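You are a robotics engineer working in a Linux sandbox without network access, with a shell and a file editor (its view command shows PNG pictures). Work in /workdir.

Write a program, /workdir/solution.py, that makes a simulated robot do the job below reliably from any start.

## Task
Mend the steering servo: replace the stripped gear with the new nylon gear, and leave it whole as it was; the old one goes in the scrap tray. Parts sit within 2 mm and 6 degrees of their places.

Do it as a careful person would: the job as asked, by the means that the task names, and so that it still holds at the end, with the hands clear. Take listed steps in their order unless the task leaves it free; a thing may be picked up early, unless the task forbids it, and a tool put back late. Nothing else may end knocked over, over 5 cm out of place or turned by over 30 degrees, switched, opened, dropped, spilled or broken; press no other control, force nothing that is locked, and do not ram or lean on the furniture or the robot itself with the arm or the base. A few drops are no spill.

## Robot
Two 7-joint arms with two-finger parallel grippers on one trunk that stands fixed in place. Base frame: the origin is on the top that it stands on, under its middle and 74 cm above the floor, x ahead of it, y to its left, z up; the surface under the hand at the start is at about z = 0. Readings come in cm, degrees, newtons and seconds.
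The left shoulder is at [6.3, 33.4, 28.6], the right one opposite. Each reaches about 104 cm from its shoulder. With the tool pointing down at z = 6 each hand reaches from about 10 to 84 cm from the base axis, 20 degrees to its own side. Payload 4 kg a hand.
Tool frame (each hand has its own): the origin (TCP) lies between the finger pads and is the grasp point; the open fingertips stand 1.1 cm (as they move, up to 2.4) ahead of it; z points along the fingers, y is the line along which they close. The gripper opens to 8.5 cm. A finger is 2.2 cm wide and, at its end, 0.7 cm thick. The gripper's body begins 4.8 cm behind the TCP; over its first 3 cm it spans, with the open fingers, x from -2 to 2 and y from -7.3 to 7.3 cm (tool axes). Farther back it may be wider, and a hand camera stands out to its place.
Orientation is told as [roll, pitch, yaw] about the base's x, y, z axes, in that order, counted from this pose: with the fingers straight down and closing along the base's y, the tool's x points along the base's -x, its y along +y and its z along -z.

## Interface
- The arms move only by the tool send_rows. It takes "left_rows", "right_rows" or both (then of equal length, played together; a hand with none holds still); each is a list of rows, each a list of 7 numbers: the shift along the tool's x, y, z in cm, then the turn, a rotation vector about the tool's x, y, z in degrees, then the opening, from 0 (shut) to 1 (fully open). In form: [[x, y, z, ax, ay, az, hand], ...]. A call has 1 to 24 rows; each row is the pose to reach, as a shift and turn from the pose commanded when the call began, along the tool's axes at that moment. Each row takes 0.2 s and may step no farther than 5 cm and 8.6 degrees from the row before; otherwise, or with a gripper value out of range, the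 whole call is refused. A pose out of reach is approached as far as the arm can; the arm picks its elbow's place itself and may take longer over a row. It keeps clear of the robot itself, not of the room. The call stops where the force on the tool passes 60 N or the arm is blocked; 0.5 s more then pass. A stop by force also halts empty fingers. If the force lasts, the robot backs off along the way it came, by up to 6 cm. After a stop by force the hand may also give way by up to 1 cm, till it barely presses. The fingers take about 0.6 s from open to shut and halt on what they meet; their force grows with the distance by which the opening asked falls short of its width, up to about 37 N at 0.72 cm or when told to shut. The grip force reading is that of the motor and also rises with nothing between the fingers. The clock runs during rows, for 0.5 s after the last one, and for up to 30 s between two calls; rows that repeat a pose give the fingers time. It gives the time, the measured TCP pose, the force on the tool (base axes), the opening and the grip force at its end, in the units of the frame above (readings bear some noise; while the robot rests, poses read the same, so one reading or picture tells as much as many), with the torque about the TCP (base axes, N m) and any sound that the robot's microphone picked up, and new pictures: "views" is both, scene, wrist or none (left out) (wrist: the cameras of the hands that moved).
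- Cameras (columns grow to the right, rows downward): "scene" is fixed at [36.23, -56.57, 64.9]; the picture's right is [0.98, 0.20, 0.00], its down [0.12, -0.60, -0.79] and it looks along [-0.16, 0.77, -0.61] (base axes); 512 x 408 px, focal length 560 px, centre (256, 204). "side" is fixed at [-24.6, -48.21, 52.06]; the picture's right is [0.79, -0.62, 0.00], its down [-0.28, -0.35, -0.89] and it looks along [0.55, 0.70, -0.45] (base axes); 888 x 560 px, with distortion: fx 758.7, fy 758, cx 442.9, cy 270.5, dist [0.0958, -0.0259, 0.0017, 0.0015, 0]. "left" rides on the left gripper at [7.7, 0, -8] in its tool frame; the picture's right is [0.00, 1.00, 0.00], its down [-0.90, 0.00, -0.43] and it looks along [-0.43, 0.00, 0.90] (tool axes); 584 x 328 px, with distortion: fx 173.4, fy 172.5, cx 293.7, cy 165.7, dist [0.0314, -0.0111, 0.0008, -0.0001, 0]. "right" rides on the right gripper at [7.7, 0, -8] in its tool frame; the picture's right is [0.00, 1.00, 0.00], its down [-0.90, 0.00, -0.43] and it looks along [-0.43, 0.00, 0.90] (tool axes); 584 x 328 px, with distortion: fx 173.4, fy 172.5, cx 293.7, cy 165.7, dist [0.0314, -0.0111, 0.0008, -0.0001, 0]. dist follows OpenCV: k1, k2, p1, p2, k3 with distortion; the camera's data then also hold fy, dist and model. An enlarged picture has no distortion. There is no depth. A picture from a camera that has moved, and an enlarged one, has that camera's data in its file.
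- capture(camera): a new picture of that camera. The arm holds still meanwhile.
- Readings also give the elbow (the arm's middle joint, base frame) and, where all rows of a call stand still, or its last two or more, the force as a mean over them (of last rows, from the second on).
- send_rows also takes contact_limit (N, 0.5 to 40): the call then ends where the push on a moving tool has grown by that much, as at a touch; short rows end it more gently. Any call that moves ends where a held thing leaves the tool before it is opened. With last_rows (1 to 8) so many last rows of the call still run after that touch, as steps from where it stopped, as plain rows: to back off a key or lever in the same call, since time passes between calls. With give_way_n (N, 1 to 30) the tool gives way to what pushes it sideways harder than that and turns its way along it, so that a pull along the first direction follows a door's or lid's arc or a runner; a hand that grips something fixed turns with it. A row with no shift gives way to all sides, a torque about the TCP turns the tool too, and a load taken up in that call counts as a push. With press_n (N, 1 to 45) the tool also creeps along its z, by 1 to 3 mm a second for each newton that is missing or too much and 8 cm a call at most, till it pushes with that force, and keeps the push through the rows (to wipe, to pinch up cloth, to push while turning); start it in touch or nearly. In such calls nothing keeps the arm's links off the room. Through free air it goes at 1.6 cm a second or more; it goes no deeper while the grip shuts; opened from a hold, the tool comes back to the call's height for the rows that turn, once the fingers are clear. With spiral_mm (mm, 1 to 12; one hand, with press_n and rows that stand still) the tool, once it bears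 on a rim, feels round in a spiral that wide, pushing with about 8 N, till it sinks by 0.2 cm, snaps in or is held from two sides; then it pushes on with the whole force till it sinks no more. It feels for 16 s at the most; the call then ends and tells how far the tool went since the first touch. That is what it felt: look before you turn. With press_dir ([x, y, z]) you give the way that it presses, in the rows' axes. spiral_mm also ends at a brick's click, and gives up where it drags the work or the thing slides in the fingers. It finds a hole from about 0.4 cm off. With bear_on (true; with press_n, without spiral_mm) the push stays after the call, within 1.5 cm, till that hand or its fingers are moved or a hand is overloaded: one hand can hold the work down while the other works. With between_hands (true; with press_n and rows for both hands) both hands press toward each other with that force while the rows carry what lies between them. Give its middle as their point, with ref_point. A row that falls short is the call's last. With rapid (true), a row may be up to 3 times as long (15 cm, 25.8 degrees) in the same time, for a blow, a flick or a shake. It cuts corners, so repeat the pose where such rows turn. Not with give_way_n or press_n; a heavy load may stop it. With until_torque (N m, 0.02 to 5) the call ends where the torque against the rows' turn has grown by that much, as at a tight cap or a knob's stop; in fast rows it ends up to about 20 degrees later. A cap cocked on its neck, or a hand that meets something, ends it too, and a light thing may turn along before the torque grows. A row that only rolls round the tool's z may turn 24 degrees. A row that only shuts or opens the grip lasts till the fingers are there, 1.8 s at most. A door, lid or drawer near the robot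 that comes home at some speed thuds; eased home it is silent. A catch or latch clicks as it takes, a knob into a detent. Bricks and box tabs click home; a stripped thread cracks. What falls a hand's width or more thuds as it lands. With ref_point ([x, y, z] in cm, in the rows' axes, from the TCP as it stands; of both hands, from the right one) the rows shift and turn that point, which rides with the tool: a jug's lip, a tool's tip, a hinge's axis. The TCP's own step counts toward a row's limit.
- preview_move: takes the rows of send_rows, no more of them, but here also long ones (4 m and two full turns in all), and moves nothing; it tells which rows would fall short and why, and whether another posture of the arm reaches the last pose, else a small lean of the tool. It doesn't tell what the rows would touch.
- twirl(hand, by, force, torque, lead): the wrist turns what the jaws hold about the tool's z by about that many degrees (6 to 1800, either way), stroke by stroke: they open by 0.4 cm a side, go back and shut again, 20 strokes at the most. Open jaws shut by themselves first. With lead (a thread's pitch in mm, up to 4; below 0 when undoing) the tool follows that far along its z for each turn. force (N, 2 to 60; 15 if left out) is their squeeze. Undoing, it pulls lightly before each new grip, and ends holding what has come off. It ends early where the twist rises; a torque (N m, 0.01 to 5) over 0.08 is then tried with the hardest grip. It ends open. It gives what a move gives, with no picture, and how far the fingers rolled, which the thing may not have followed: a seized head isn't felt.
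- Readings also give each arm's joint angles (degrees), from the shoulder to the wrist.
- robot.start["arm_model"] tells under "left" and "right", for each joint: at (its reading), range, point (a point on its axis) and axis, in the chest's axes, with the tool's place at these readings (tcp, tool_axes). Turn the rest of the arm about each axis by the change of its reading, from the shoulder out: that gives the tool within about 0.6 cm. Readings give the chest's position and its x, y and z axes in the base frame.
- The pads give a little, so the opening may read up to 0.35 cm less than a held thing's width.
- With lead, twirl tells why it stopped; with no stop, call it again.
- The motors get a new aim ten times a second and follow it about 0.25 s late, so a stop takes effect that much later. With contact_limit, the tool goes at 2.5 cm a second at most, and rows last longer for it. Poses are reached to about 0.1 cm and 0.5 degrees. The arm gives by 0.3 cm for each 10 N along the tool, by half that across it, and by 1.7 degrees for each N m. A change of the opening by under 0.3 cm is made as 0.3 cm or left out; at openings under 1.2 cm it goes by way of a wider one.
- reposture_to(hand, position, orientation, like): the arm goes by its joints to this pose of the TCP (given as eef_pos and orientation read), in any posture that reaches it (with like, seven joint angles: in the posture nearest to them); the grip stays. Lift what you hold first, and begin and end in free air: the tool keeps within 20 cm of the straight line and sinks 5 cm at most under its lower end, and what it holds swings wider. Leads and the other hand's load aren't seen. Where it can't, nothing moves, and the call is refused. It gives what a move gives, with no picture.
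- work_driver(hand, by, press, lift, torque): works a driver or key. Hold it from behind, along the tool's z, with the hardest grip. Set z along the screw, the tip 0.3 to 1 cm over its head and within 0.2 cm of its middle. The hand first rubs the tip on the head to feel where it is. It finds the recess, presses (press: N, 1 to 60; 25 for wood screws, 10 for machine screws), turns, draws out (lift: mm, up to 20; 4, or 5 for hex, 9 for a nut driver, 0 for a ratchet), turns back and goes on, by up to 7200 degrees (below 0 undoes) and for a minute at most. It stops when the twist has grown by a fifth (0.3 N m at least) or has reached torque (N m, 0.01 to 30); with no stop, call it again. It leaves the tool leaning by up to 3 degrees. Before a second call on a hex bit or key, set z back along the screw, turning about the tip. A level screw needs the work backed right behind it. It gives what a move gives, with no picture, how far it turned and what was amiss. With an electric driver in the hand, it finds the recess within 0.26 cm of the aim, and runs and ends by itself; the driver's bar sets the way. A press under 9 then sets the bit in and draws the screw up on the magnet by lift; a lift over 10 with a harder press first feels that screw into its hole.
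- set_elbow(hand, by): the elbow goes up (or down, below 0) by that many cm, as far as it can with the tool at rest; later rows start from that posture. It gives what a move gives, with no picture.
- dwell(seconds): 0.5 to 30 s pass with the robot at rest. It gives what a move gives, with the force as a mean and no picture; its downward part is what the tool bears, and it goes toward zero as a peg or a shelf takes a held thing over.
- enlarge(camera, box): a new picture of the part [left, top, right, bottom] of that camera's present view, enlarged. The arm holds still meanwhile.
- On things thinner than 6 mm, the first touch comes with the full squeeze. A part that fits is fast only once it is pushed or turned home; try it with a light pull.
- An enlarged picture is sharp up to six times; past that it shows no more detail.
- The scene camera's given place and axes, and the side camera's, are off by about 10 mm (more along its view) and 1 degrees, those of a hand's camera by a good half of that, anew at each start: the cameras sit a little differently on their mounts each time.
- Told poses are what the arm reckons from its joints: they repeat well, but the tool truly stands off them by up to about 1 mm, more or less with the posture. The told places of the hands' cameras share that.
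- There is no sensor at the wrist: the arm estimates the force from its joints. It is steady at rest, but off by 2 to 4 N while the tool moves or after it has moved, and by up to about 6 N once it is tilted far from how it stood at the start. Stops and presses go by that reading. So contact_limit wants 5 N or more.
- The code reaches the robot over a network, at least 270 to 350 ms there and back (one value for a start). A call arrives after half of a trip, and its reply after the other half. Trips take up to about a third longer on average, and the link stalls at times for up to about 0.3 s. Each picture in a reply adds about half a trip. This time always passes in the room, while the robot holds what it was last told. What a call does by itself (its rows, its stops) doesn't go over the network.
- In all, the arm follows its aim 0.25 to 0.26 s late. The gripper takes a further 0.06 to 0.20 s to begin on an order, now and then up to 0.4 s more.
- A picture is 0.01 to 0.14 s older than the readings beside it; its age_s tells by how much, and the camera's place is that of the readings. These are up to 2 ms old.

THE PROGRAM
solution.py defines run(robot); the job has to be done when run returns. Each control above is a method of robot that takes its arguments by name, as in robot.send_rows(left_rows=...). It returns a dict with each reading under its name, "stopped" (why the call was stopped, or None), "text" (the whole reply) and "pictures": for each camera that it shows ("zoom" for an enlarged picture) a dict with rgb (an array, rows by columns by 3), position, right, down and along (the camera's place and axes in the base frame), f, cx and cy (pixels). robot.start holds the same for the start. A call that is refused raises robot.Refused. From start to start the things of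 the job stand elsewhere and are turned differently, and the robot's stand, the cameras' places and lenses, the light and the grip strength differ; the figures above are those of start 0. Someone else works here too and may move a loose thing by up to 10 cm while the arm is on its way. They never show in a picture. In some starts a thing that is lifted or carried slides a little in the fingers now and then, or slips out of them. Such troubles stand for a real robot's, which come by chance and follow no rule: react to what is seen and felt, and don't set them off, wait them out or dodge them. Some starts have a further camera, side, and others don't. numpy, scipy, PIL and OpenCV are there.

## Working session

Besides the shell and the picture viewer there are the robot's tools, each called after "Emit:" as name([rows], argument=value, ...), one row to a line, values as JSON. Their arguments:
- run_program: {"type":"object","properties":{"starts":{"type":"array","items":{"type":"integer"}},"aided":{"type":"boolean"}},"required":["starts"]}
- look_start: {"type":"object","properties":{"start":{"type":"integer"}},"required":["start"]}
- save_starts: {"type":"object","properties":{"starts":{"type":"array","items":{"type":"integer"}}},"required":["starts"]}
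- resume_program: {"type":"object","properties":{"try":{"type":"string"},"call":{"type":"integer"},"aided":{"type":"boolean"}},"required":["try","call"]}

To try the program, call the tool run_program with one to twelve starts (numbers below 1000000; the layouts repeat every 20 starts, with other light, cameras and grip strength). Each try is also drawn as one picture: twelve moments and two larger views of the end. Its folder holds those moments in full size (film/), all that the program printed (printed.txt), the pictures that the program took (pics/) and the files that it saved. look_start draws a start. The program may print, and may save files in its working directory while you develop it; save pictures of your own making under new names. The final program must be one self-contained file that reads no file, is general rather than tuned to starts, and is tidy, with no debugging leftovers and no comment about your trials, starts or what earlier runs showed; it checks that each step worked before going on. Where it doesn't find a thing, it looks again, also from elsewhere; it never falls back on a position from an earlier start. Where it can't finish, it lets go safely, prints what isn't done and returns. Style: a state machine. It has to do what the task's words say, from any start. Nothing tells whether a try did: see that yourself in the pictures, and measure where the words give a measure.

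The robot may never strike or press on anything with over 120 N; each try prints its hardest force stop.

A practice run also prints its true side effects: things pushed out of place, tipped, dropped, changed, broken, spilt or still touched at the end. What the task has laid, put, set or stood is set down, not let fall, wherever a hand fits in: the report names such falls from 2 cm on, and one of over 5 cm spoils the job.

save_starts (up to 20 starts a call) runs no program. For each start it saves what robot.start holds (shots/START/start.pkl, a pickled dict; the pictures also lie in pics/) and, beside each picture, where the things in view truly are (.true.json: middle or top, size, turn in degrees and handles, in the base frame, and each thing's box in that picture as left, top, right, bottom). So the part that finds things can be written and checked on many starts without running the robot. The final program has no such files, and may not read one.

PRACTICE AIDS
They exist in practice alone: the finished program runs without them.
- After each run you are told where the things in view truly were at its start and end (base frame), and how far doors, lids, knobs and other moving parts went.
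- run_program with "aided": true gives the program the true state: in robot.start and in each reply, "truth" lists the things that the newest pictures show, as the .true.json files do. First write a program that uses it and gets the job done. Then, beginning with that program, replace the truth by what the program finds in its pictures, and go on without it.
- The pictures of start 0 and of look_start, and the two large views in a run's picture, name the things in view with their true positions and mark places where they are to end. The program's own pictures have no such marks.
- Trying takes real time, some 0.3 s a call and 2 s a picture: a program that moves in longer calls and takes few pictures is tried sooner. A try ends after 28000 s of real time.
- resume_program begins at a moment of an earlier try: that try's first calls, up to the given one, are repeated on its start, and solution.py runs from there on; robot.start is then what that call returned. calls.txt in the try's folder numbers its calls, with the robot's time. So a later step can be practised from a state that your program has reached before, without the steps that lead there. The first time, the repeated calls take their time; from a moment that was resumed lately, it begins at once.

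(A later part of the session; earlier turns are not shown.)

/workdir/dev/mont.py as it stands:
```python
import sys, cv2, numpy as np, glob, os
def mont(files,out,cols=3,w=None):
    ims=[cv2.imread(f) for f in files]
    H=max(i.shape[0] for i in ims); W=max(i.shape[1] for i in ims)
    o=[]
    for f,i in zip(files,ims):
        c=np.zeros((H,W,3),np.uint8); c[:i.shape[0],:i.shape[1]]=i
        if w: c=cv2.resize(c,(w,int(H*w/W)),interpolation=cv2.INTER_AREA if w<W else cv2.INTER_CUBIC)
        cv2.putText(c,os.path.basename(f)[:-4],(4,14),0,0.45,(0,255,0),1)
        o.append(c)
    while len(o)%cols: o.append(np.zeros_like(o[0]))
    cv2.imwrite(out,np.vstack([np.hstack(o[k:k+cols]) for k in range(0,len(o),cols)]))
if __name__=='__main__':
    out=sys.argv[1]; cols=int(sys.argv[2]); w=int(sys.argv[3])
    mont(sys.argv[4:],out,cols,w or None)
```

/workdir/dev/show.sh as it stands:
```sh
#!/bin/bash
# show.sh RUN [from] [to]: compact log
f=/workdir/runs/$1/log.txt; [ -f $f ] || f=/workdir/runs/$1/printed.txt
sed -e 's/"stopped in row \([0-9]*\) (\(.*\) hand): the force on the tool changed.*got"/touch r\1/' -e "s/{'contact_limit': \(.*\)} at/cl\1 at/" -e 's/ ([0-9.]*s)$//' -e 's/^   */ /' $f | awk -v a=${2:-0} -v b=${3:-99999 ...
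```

```bash
cd /workdir && dev/show.sh 023_start105 345 400 | cut -c1-260; echo .....; dev/show.sh 023_start113 40 58 | cut -c1-170; dev/show.sh 023_start113 210 255 | cut -c1-170;  dev/show.sh 023_start113 410 450 | cut -c1-170; echo ....; grep -B12 -A3 "did not get" runs/023_start112/log.txt | cut -c1-250
```

```text
 377.2 PLAN left gear cover -> servo
 377.2 SWAP left gear cover -> servo
 345.7 PLAN right gear cover -> servo
 345.7 SWAP right gear cover -> servo
 389.0 PLAN left gear cover -> servo
PLAN: there is no way to move the gear cover
 389.0 ABANDON left gear cover -> servo
 389.0 WITHDRAW left gear cover -> servo
 389.0 REPORT left gear cover -> servo
Not done: the gear cover is not in the servo; the servo horn is not in the servo
.....
 43.8 SEARCH right scrap tray -> None
 L007 n=30 share 0.58 [ 16.31 -15.96   1.3 ] yaw 154.0 tilt 1.2
 L008 n=1 share 0.50 [ 16.76 -15.2    0.81] yaw 153.2 tilt 8.7
 53.9 SEARCH right peg -> None
 L009 n=1 share 0.79 [ 24.22 -13.34   1.1 ] yaw -6.7 tilt 0.0
 212.7 CARRY right stripped gear -> scrap tray
 L031 n=30 share 0.80 [ 16.28 -17.13   0.71] yaw 91.3 tilt 9.3
 L032 n=1 share 0.70 [ 16.24 -17.16   0.68] yaw 92.1 tilt 11.5
 L033 n=1 share 0.69 [ 16.73 -15.1   11.26] yaw -108.1 tilt 0.3
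 stripped gear in hand: [-0.65  0.01 -2.67] yaw 17.4 tilt 12.3 [-0.23 12.32  0.  ]
 216.8 PLAN right stripped gear -> scrap tray
 grasp [ 16.67 -15.16  14.01] yaw -125.5 tilt 12.0 berth [ 16.08 -17.17   1.46] yaw -128.1 tilt 0.0 goal [ 16.   -17.19   4.21] yaw -145.5 tilt 12.3 lift 0.0
 216.8 CARRY right stripped gear -> scrap tray
 L034 n=30 share 0.64 [ 16.1  -16.66   1.05] yaw 91.2 tilt 7.9
 L035 n=1 share 0.79 [ 16.06 -17.09   0.66] yaw 91.2 tilt 9.5
 L036 n=1 share 0.77 [ 16.15 -17.1   11.19] yaw -127.6 tilt 0.5
 stripped gear in hand: [-0.7  -0.02 -2.68] yaw 17.6 tilt 12.3 [ 0.22 12.29 -0.  ]
 221.8 ALIGN right stripped gear -> scrap tray
 L037 n=1 share 0.78 [ 15.97 -17.07   4.51] yaw -128.7 tilt 0.3
 stripped gear in hand: [-0.7  -0.03 -2.64] yaw 17.6 tilt 12.2 [ 0.21 12.23 -0.  ]
 227.3 LAY right stripped gear -> scrap tray
 send cl6.0 at [ 15.81 -17.22   4.49] err [-0.06 -0.02 -0.04] F [ 0.3 -1.  -0.2] w 2.27 
 230.9 RELEASE right stripped gear -> scrap tray
 L038 n=30 share 0.66 [ 16.32 -16.69   1.09] yaw 91.6 tilt 9.0
 L039 n=1 share 0.73 [ 16.04 -17.11   0.68] yaw 91.5 tilt 10.0
 L040 n=1 share 0.19 [ 14.74 -17.     1.4 ] yaw -137.6 tilt 1.6
 L041 n=64 share 0.20 [ 14.39 -17.18   0.81] yaw 13.8 tilt 2.4
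RELEASE: the stripped gear is not where it was
 235.8 RECOVER right stripped gear -> scrap tray
 238.9 SEARCH right stripped gear -> scrap tray
 L042 n=64 share 0.26 [ 13.93 -17.14   1.46] yaw 109.3 tilt 137.1
 L043 n=64 share 0.50 [ 14.48 -17.39   0.57] yaw -70.1 tilt 36.8
 stripped gear in scrap tray: [-0.24  1.57  0.17] yaw -161.8 tilt 26.8 
 251.8 PLAN right nylon gear -> servo
 grasp [15.21 -6.13  2.61] yaw -164.3 tilt 0.0 berth [26.69  8.41  5.5 ] yaw 78.0 tilt 0.0 goal [26.72  8.01  8.11] yaw -85.5 tilt 0.0 lift 0.0
 251.8 APPROACH right nylon gear -> servo
 L044 n=1 share 0.89 [15.61 -5.99  0.01] yaw -0.8 tilt 0.3
 L045 n=1 share 0.80 [15.64 -5.96  0.02] yaw -0.8 tilt 0.3
 410.4 INSERT right servo horn -> servo
 send cl6.0 at [26.83  6.68 10.53] err [0.01 0.01 0.73] F [-2.1  1.1  0.7] w 2.52 [touch r15]
 414.3 RELEASE right servo horn -> servo
 L070 n=1 share 0.63 [26.7  8.4  1.1] yaw -85.6 tilt 0.0
 L071 n=1 share 0.91 [26.85  6.77  7.98] yaw -85.7 tilt 0.4
 servo horn in servo: [1.7  0.   6.79] yaw -0.2 tilt 0.0 
 419.0 INSPECT right None -> None
 L072 n=30 share 0.66 [ 15.66 -16.98   1.03] yaw 96.3 tilt 11.3
 L073 n=1 share 0.73 [ 15.68 -17.46   0.55] yaw 96.2 tilt 9.4
 L074 n=1 share 0.62 [ 14.28 -17.64   0.96] yaw -65.4 tilt 39.2
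 stripped gear in scrap tray: [-0.03  1.33  0.63] yaw -162.2 tilt 30.0 
 L075 n=1 share 0.74 [26.7  8.4  1.1] yaw -85.7 tilt 0.0
 L076 n=1 share 0.91 [26.71  8.65  5.25] yaw -85.5 tilt 0.7
 gear cover in servo: [-0.24  0.01  4.08] yaw 0.2 tilt 0.0 
 L077 n=1 share 0.92 [26.84  6.76  7.98] yaw -85.8 tilt 0.2
 servo horn in servo: [1.71 0.   6.79] yaw -0.1 tilt 0.0 
 431.7 WITHDRAW right None -> None
 436.1 REPORT right None -> None
The servo is mended.
....
 100.9 APPROACH right gear cover -> None
      L016 n=1 share 0.69 [34.14 13.99  1.1 ] yaw -135.3 tilt 0.0 (0.1s)
      L017 n=1 share 0.81 [34.24 14.11  5.11] yaw -135.5 tilt 1.8 (0.1s)
         gear cover in servo: [-0.2  -0.    4.08] yaw -0.1 tilt 0.0 
 107.5 GRASP right gear cover -> None
      send {'contact_limit': 6.0} at [34.23 14.18  7.94] err [-0.06  0.04 -0.02] F [ 0.7 -0.7  3.6] w 4.64 
      send  at [34.26 14.19  9.25] err [-0.03  0.05  0.04] F [-1.5  0.5  0.3] w 3.49 ['heard: pop']
 121.3 CARRY right gear cover -> None
      L018 n=1 share 0.86 [42.23 18.64 11.16] yaw -135.9 tilt 0.6 (0.1s)
         gear cover in hand: [ 0.05 -0.04 -2.84] yaw 0.0 tilt 0.6 [-0.59 -0.17  0.  ]
 123.1 ALIGN right gear cover -> None
      send  at [44.56 20.86  6.96] err [ 0.04 -0.02  0.02] F [-2.8 -0.9  1.8] w 2.53 ['stopped in row 7 (right hand): the held thing left the tool; the commanded pose is now the measured one']
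ALIGN: the right hand did not get where it was sent
 126.5 RECOVER right gear cover -> None
 130.5 SEARCH right gear cover -> None
      L019 n=240 share 0.87 [44.54 20.78  1.15] yaw -135.9 tilt 0.6 (0.5s)
```

```bash
cd /workdir && grep -n "" runs/023_start105/log.txt | sed -n '/RELEASE right output gear -> servo/,$p' | cut -c1-250 | head -50; grep -A14 "PLAN right gear cover -> None" runs/023_start105/log.txt | cut -c1-200
```

```text
157: 305.8 RELEASE right output gear -> servo
158:      L053 n=1 share 0.67 [32.05  7.72  1.1 ] yaw -141.7 tilt 0.0 (0.1s)
159:      L054 n=1 share 0.87 [30.73  6.7   5.52] yaw -138.2 tilt 0.2 (0.2s)
160:         output gear in servo: [ 1.67 -0.02  4.4 ] yaw 3.5 tilt 0.0 
161: 310.6 PLAN right gear cover -> servo
162:      grasp [42.84 18.35  3.9 ] yaw -142.3 tilt 0.0 berth [32.21  7.84  5.18] yaw -141.7 tilt 0.0 goal [32.21  7.84  7.98] yaw -141.7 tilt 0.0 lift 0.0 (0.1s)
163: 310.6 APPROACH right gear cover -> servo
164:      L055 n=1 share 0.93 [42.85 18.38  1.15] yaw -142.3 tilt 0.3 (0.1s)
165:      L056 n=1 share 0.91 [42.83 18.39  1.12] yaw -142.4 tilt 0.4 (0.1s)
166: 318.8 GRASP right gear cover -> servo
167:      send {'contact_limit': 6.0} at [42.85 18.33  3.86] err [ 0.02 -0.03 -0.05] F [ 1.8 -1.2  1.7] w 4.65 
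168: 331.5 CARRY right gear cover -> servo
169:      send  at [36.51 12.83 14.1 ] err [6.72 6.87 0.08] F [0.6 2.1 0.9] w 2.52 ['heard: thud', 'stopped in row 4 (right hand): the held thing left the tool; the commanded pose is now the measured one']
170:CARRY: the right hand did not get where it was sent
171: 333.1 RECOVER right gear cover -> servo
172: 333.1 SEARCH right gear cover -> servo
173:      L057 n=480 share 0.57 [32.83  8.2   2.17] yaw -141.8 tilt 1.9 (0.9s)
174: 336.3 PLAN right gear cover -> servo
175: 336.3 SWAP right gear cover -> servo
176:      send  at [36.45 12.84 44.48] err [-0.07 -0.02 -0.52] F [0.  0.7 0.4] w 2.52 ['right hand out of reach, approached as far as the arm can: row 9 (row 9: joint 6 at its end (1 is at the shoulder); short by 0.6 cm and 0.0 degrees)']
177:  14.4 CALIBRATE left gear cover -> servo
178:      L058 n=3 share 0.67 [32.51  7.72  1.17] yaw -142.7 tilt 0.2 (0.2s)
179:      mount [ 0.   -0.01  0.01] [-0.14  0.12  0.06] [32.56  7.79  1.1 ] yaw -142.7 tilt 0.0 misfit 0.000
180:      L059 n=3 share 0.64 [32.26  8.31  0.75] yaw -142.9 tilt 0.4 (0.1s)
181:      mount [ 0.11 -0.38 -0.32] [0.02 0.09 0.02] [32.09  7.68  1.1 ] yaw -142.7 tilt 0.0 misfit 0.018
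182:      L060 n=3 share 0.52 [32.25  7.51  1.44] yaw -142.6 tilt 0.8 (0.1s)
183:      mount [ 0.   -0.39 -0.19] [-0.03  0.3  -0.17] [32.13  7.67  1.1 ] yaw -142.4 tilt 0.0 misfit 0.035
184:      L061 n=3 share 0.57 [31.8   7.74  0.52] yaw -142.5 tilt 0.5 (0.1s)
185:      mount [ 0.01 -0.38 -0.32] [-0.03  0.4   0.05] [32.07  7.68  1.1 ] yaw -142.6 tilt 0.0 misfit 0.060
186:      L062 n=3 share 0.69 [32.05  7.46  0.82] yaw -142.5 tilt 0.7 (0.1s)
187:      mount [ 0.02 -0.36 -0.36] [0.07 0.34 0.11] [32.09  7.67  1.1 ] yaw -142.6 tilt 0.0 misfit 0.072
188: 377.2 PLAN left gear cover -> servo
189: 377.2 SWAP left gear cover -> servo
190: 345.7 PLAN right gear cover -> servo
191: 345.7 SWAP right gear cover -> servo
192: 389.0 PLAN left gear cover -> servo
193:PLAN: there is no way to move the gear cover
194: 389.0 ABANDON left gear cover -> servo
195: 389.0 WITHDRAW left gear cover -> servo
196: 389.0 REPORT left gear cover -> servo
197:Not done: the gear cover is not in the servo; the servo horn is not in the servo
 116.3 PLAN right gear cover -> None
      grasp [32.27  7.89  7.98] yaw -142.1 tilt 0.0 berth [42.89 18.32  1.1 ] yaw -142.1 tilt 0.0 goal [42.89 18.32  3.9 ] yaw -142.1 tilt 0.0 lift 0.0 (0.6s)
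 116.3 APPROACH right gear cover -> None
      L016 n=1 share 0.72 [32.08  7.75  1.1 ] yaw -142.1 tilt 0.0 (0.1s)
      L017 n=1 share 0.82 [32.21  7.87  5.18] yaw -142.1 tilt 1.3 (0.1s)
         gear cover in servo: [-0.19  0.    4.08] yaw 0.0 tilt 0.0 
 123.1 GRASP right gear cover -> None
      send {'contact_limit': 6.0} at [32.24  7.89  7.92] err [-0.01  0.03 -0.05] F [1.2 0.  0.5] w 4.65 
      send  at [32.22  7.9   9.24] err [-0.03  0.04  0.02] F [ 1.7  0.  -0.7] w 3.52 ['heard: pop']
 137.8 CARRY right gear cover -> None
      L018 n=1 share 0.88 [40.47 16.42 11.24] yaw -141.8 tilt 0.6 (0.1s)
         gear cover in hand: [ 0.01  0.04 -2.77] yaw 0.2 tilt 0.6 [ 0.2  -0.55  0.  ]
 140.9 ALIGN right gear cover -> None
      L019 n=1 share 0.88 [42.92 18.3   4.08] yaw -142.3 tilt 0.3 (0.1s)
         gear cover in hand: [ 0.    0.08 -2.78] yaw 0.1 tilt 1.0 [ 0.68 -0.77  0.  ]
```

```bash
cd /workdir && ls runs/023_start105/film; python dev/mont.py /tmp/m.png 2 800 runs/023_start105/L057.jpg runs/023_start105/L060.jpg runs/023_start105/film/11*.png runs/023_start113/L007.jpg
```

```text
00_0s.png
01_25s.png
02_41s.png
03_65s.png
04_89s.png
05_115s.png
06_136s.png
07_173s.png
08_217s.png
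09_270s.png
10_317s.png
11_391s.png
```

View /tmp/m.png

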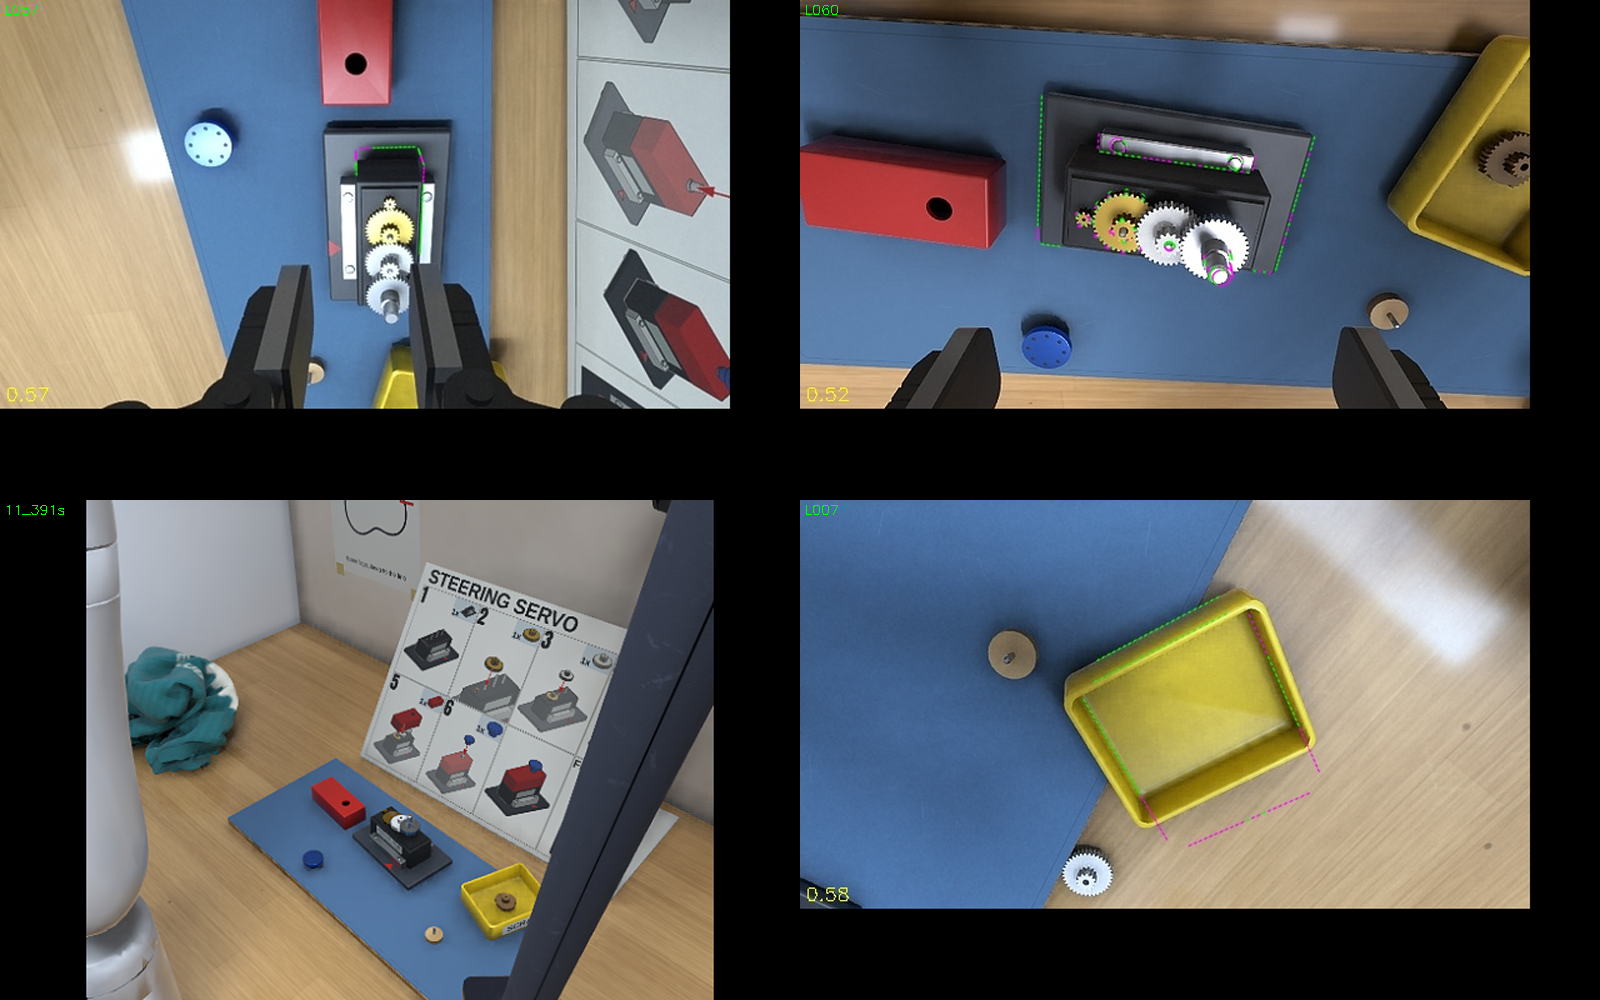

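```bash
cd /workdir && wc -l src/*.py && cat src/00_head.py src/10_geometry.py src/20_shapes.py src/25_models.py
```

```text
   15 src/00_head.py
  141 src/10_geometry.py
   92 src/20_shapes.py
  164 src/25_models.py
  278 src/30_vision.py
  183 src/40_hand.py
  301 src/50_bench.py
  473 src/60_machine.py
 1647 total
"""Mend the steering servo: swap its stripped gear for the nylon one and close it again.

Every thing is found by fitting the edges of its model to pictures from a hand camera.
A state machine then moves one part at a time, and looks after each move to see that
the part is where it should be.  Lengths are in cm, angles in degrees, forces in N.
"""

from dataclasses import dataclass
from enum import Enum, auto

import cv2
import numpy as np
from scipy.optimize import least_squares, linprog
from scipy.spatial.transform import Rotation

# ---------------------------------------------------------------------------
# Geometry
# ---------------------------------------------------------------------------

UP = np.array([0.0, 0.0, 1.0])
POINTING_DOWN = np.diag([-1.0, 1.0, -1.0])


def vec(*values):
    return np.array(values, float)


def norm(v):
    return np.linalg.norm(v, axis=-1)


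def unit(v):
    return v / np.maximum(norm(v), 1e-9)[..., None]


def wrap(angle, period=360.0):
    return (angle + period / 2) % period - period / 2


def heading(angle):
    a = np.radians(angle)
    return np.stack([np.cos(a), np.sin(a), 0.0 * a], -1)


def bearing(v):
    return np.degrees(np.arctan2(v[1], v[0]))


def turn(rotation_vector):
    return Rotation.from_rotvec(rotation_vector, degrees=True).as_matrix()


def turn_vector(matrix):
    return Rotation.from_matrix(matrix).as_rotvec(degrees=True)


def at_height(point, z):
    return vec(point[0], point[1], z)


class Pose:
    """A rigid placement.  Its rotation is a yaw about z followed by a lean."""

    def __init__(self, pos=(0, 0, 0), rot=None):
        self.pos = np.array(pos, float)
        self.rot = np.eye(3) if rot is None else rot

    @classmethod
    def of(cls, pos, yaw=0.0, lean=(0, 0, 0)):
        return cls(pos, turn(lean) @ turn(yaw * UP))

    def __matmul__(self, other):
        return Pose(self.out(other.pos), self.rot @ other.rot)

    def inverse(self):
        return Pose(-self.pos @ self.rot, self.rot.T)

    def out(self, points):
        return np.asarray(points, float) @ self.rot.T + self.pos

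    def into(self, points):
        return (np.asarray(points, float) - self.pos) @ self.rot

    def shifted(self, shift):
        return Pose(self.pos + shift, self.rot)

    def spun(self, angle):
        return Pose(self.pos, self.rot @ turn(angle * UP))

    def swung(self, rotation_vector, pivot):
        rot = turn(rotation_vector)
        return Pose(pivot + rot @ (self.pos - pivot), rot @ self.rot)

    def angle_to(self, other):
        return norm(turn_vector(self.rot.T @ other.rot))

    @property
    def axis(self):
        return self.rot[:, 2]

    @property
    def tilt(self):
        return np.degrees(np.arccos(np.clip(self.axis[2], -1, 1)))

    @property
    def lean(self):
        hinge = np.cross(UP, self.axis)
        return (unit(hinge) if norm(hinge) > 1e-8 else vec(1, 0, 0)) * self.tilt

    @property
    def yaw(self):
        return bearing((turn(-self.lean) @ self.rot)[:, 0])


class Block:
    """An upright box, or with one half width a cylinder, in some frame."""

    def __init__(self, half, low, high, centre=(0, 0)):
        self.round = np.isscalar(half)
        self.half = vec(*np.broadcast_to(half, 2), (high - low) / 2)
        self.centre = vec(*centre, (high + low) / 2)

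    def shifted(self, shift):
        block = Block(self.half[0] if self.round else self.half[:2], -self.half[2], self.half[2])
        block.centre = self.centre + shift
        return block

    def corners(self):
        """Points along the rims of the bottom and of the top."""
        rim = heading(np.arange(0, 360, 15 if self.round else 45))
        rim = rim if self.round else np.round(rim)
        return self.centre + self.half * np.vstack([rim - UP, rim + UP])

    def distance(self, points):
        q = np.abs(points - self.centre)
        if self.round:
            q = np.stack([norm(q[..., :2]), q[..., 2]], -1) - self.half[1:]
        else:
            q = q - self.half
        return norm(np.maximum(q, 0)) + np.minimum(q.max(-1), 0)

    def hides(self, points, eye):
        """Which of the lines from the points to the eye pass through the block."""
        start, way = points - self.centre, eye - points
        way = np.where(np.abs(way) < 1e-9, 1e-9, way)
        a, b = (-self.half - start) / way, (self.half - start) / way
        enter = np.maximum(np.minimum(a, b).max(-1), 0)
        leave = np.minimum(np.maximum(a, b).min(-1), 1)
        hit = enter < leave
        if self.round:
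            s, w = start[:, :2], way[:, :2]
            nearest = np.minimum(np.maximum(-(s * w).sum(-1) / (w * w).sum(-1), enter), leave)
            hit &= norm(s + nearest[:, None] * w) < self.half[0]
        return hit


class Shape:
    """The edges of a part as sample points, and the blocks that make up its body.

    A sample has a point, a direction, the normals of the two faces that meet
    there, and a radius if the edge is rounded and shows only as a silhouette.
    """

    def __init__(self, *blocks):
        self.blocks = list(blocks)
        self.samples = np.zeros((0, 13))

    def plus(self, other=None, shift=(0, 0, 0)):
        """A copy, to which another shape may be joined."""
        other = other or Shape()
        shape = Shape(*self.blocks, *(block.shifted(shift) for block in other.blocks))
        shape.samples = np.vstack([self.samples, other.samples + np.pad(shift, (0, 10))])
        return shape

    def edge(self, points, direction, face_a, face_b, radius=0.0):
        columns = np.broadcast_arrays(points, direction, face_a, face_b)
        rows = np.hstack([*columns, np.full((len(points), 1), radius)])
        self.samples = np.vstack([self.samples, rows])
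        return self

    def ring(self, radius, z, centre=(0, 0), facing=1, count=48):
        out = heading((np.arange(count) + 0.5) * 360 / count)
        return self.edge(vec(*centre, z) + radius * out, np.cross(UP, out), facing * UP, out)

    def line(self, start, end, face_a, face_b, radius=0.0, step=0.25):
        start, end = vec(*start), vec(*end)
        count = max(1, int(norm(end - start) / step + 0.5))
        share = (np.arange(count) + 0.5) / count
        return self.edge(start + share[:, None] * (end - start), unit(end - start),
                         face_a, face_b, radius)

    def rod(self, radius, low, high, centre=(0, 0), step=0.1):
        for side in (1, -1):
            ends = [(*centre, low), (*centre, high)][::side]
            self.line(*ends, np.zeros(3), np.zeros(3), radius, step)
        return self

    def teeth(self, count, root, tip, z, facing=1, widths=(0.25, 0.25), phase=0.0, centre=(0, 0)):
        """The outline of a toothed face; from behind, only the tips of the teeth show."""
        land, gap = widths[0] / 2, widths[1] / 2
        share = vec(gap - 0.5, -land, land, 0.5 - gap, 0.5 + gap)
        angles = (np.arange(count)[:, None] + share) * 360 / count + phase
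        corners = heading(angles) * vec(root, tip, tip, root, root)[:, None] + vec(*centre, z)
        for k in range(4):
            along = unit(corners[:, k + 1] - corners[:, k])
            flank = np.cross(along, UP) if k == 1 else facing * UP
            self.edge((corners[:, k] + corners[:, k + 1]) / 2, along, facing * UP, flank)
        return self

    def box(self, half, low, high, radius, centre=(0, 0), step=0.25, foot=True):
        """A box whose top and upright edges are rounded."""
        middle = vec(*centre, 0)
        reach = vec(*half, 0) - radius * vec(1, 1, 0)
        for angle in range(0, 360, 90):
            out, along = heading(angle), heading(angle + 90.0)
            start, end = middle + reach * (out - along), middle + reach * (out + along)
            top, rim = (high - radius) * UP, low * UP + radius * out
            self.line(start + top, end + top, UP, out, radius, step)
            if foot:
                self.line(start + rim, end + rim, -UP, out, 0.0, step)
                self.line(end + low * UP, end + top, out, along, radius, step)
        return self

    def seen(self, pose, view, cover=()):
        """The visible samples: their points and directions in the part's frame."""
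        point, direction, face_a, face_b = (self.samples[:, k:k + 3] for k in (0, 3, 6, 9))
        radius = self.samples[:, 12]
        eye = pose.into(view.pose.pos)
        ray = unit(eye - point)
        front_a, front_b = (ray * face_a).sum(1) > 0.02, (ray * face_b).sum(1) > 0.02
        rod = norm(face_a) == 0
        shows = np.where(radius > 0, (front_a != front_b) | rod, front_a | front_b)
        across = unit(np.cross(direction, ray))
        side = np.where((across * (face_a + face_b)).sum(1) < 0, -1.0, 1.0)
        point = point + (radius * side)[:, None] * across
        index = np.flatnonzero(shows)
        point, direction, ray = point[index], direction[index], ray[index]
        world = pose.out(point)
        keep = view.contains(world)
        for block in self.blocks:
            keep &= ~block.hides(point + 0.06 * ray, eye)
        for frame, blocks in (*cover, *view.cover):
            near, far = frame.into(world), frame.into(view.pose.pos)
            for block in blocks:
                keep &= ~block.hides(near, far)
        return point[keep], direction[keep], index[keep]




# ---------------------------------------------------------------------------
# The things of the job.  Each model has its origin at its foot, with z up.
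# ---------------------------------------------------------------------------

BOARD_TOP = 1.1
BOARD_HALF = vec(22.0, 9.5)
BOARD_COLOUR = (99, 130, 158)
PIN_SPACING = 1.7
DECK = 4.4
BRASS_GEAR = vec(-PIN_SPACING, 0, DECK + 0.2)
PEG_SHOULDER = 0.5
PEG_ENTRY = 1.0
TRAY_FLOOR = 0.4
TRAY_RIM = vec(4.11, 3.36, 0)


@dataclass
class Model:
    plain: Shape        # the edges that look the same however a round thing is spun
    outline: Shape      # these and smooth stand-ins for the teeth, for the coarse search
    detail: Shape       # all edges
    colour: tuple
    period: float = 360.0       # the spin after which it looks the same
    tilts: tuple = (0.0,)       # the tilts at which it can lie

    def __post_init__(self):
        self.blocks = self.plain.blocks
        self.corners = np.vstack([block.corners() for block in self.blocks])
        self.radius = norm(self.corners[:, :2]).max()
        self.height = self.corners[:, 2].max()
        self.round = self.period < 90

    def resting(self, pose, support):
        """The pose, raised or lowered till the thing touches a surface of that height."""
        return pose.shifted((support - pose.out(self.corners)[:, 2].min()) * UP)


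@dataclass
class Handling:
    seat: np.ndarray    # its foot's place in the servo
    entry: float        # how far above that it comes free
    grip: float         # the height at which it is gripped
    depth: float        # how far the fingertips reach past that
    width: float
    pitch: float        # it fits its seat at spins this far apart
    alike: float = 360.0    # and is as it was at spins this far apart
    snaps: bool = False


def wheel(shape, low, high, centre=(0, 0), phase=0.0):
    for z, facing in ((high, 1), (low, -1)):
        shape.teeth(36, 1.15, 1.258, z, facing, (0.27, 0.18), phase, centre)
    return shape


def pinion(shape, z, centre=(0, 0), phase=0.0):
    return shape.teeth(12, 0.388, 0.494, z, 1, (0.28, 0.23), phase, centre)


def gear_model(colour):
    low, high, top = 0.467, 0.943, 1.6
    plain = Shape(Block(0.45, 0, low), Block(1.14, low, high), Block(0.4, high, top))
    plain.ring(0.165, top, count=20).ring(0.165, 0, facing=-1, count=20)
    outline = plain.plus().ring(1.2, high).ring(1.22, low, facing=-1).ring(0.44, top, count=20)
    detail = pinion(wheel(plain.plus(), low, high), top, phase=-2.5)
    return Model(plain, outline, detail, colour, 30.0, (0.0, 34.0, 137.0, 180.0))


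def output_gear_model():
    low, high, collar, top = 1.03, 1.53, 2.32, 3.25
    plain = Shape(Block(0.45, 0, collar), Block(1.14, low, high), Block(0.36, collar, top - 0.02))
    plain.rod(0.467, 1.65, 2.25).rod(0.379, 2.5, 3.1)
    plain.ring(0.379, top - 0.097, count=24).ring(0.292, top, count=20)
    outline = plain.plus().ring(1.2, high).ring(1.22, low, facing=-1)
    return Model(plain, outline, wheel(plain.plus(), low, high), (170, 165, 160), 10.0,
                 (0.0, 57.0, 114.0))


def horn_model():
    low, top = 0.835, 1.25
    plain = Shape(Block(0.55, 0, low), Block(1.27, low, top))
    plain.ring(1.293, top).ring(1.293, low, facing=-1)
    detail = plain.plus()
    for angle in range(0, 360, 45):
        detail.ring(0.115, top, 0.954 * heading(angle)[:2], count=8)
    return Model(plain, plain, detail, (48, 81, 148), 45.0, (0.0, 50.0, 180.0))


def cover_model():
    top = 2.47
    shape = Shape(Block((3.92, 1.66), 0, top - 0.06))
    shape.box((4.01, 1.752), 0.07, top, 0.16).ring(0.52, top, (1.9, 0), count=24)
    return Model(shape, shape, shape, (168, 55, 52), 360.0, (0.0, 90.0, -90.0, 180.0))


def servo_model():
    plate, clamp, brass = 1.0, 2.145, BRASS_GEAR[:2]
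    plain = Shape(Block((5.7, 3.5), 0, plate - 0.05), Block((3.95, 1.7), 0, 4.1, (-0.2, 0)),
                  Block((3.7, 1.5), 0, DECK, (-0.2, 0)), Block(1.14, DECK, 4.72, brass),
                  Block(0.42, DECK, 5.3, brass), Block((3.15, 2.6), 0, clamp - 0.05))
    plain.box((5.8, 3.6), 0, plate, 0.15, foot=False)
    for side in (1, -1):
        plain.box((3.215, 0.43), plate, clamp, 0.05, (0, 2.215 * side), foot=False)
        plain.line((1.71 + 0.59 * side, -3.5, plate), (1.71, -2.7, plate), UP, UP, step=0.12)
        for end in (1, -1):
            plain.ring(0.31, 2.28, (2.4 * end, 2.2 * side), count=12)
    outline = plain.plus().ring(1.2, 4.736, brass)
    teeth = pinion(wheel(Shape(), DECK, 4.736, brass, 3.8), 5.325, brass, 11.4)
    teeth.teeth(9, 0.222, 0.32, 4.83, 1, (0.28, 0.23), 14.9, (-3.268, 0))
    teeth.samples = teeth.samples[::3]
    return Model(plain, outline, plain.plus(teeth), (70, 70, 70))


def peg_model():
    shape = Shape(Block(0.98, 0, PEG_SHOULDER - 0.02), Block(0.13, 0, PEG_SHOULDER + PEG_ENTRY))
    shape.ring(1.02, PEG_SHOULDER).ring(1.05, 0, facing=-1).rod(0.145, 0.7, 1.3)
    return Model(shape, shape, shape, (202, 164, 116), 0.0)


def tray_model():
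    top = 2.6
    shape = Shape(Block((4.0, 3.3), 0.1, TRAY_FLOOR - 0.05))
    floor = Shape()
    for angle in range(0, 360, 90):
        out, along = heading(angle), heading(angle + 90.0)
        middle, reach = TRAY_RIM * out, (TRAY_RIM - 0.5) * along
        wall = np.abs(0.12 * out + (TRAY_RIM - 0.15) * along)
        shape.blocks.append(Block(wall[:2], 0.2, top - 0.1, middle[:2]))
        for edges, inset, z, faces, radius in ((shape, 0.0, top - 0.16, (UP, out), 0.16),
                                               (shape, 0.0, top - 0.16, (UP, -out), 0.16),
                                               (shape, 0.08, 0.2, (-UP, out), 0.2),
                                               (floor, 0.35, TRAY_FLOOR, (UP, -out), 0.0)):
            centre = middle - inset * out + z * UP
            edges.line(centre - reach, centre + reach, *faces, radius)
    return Model(shape, shape.plus(floor), shape, (236, 200, 53), 180.0)


class Thing:
    """Something on the bench, with what it sits on and where; without a place it is lost."""

    def __init__(self, name, model, handling=None):
        self.name, self.model, self.handling = name, model, handling
        self.home = handling and Pose(handling.seat)
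        self.host = self.place = self.last_seen = None

    @property
    def pose(self):
        if self.host is None or self.place is None:
            return self.place
        return self.host.pose and self.host.pose @ self.place

    @property
    def middle(self):
        return self.pose.out(self.model.height / 2 * UP)

    def lose(self):
        self.last_seen = self.middle if self.pose else self.last_seen
        self.host = self.place = None

    def put(self, pose, host=None):
        self.host = host
        self.place = host.pose.inverse() @ pose if host else pose
```

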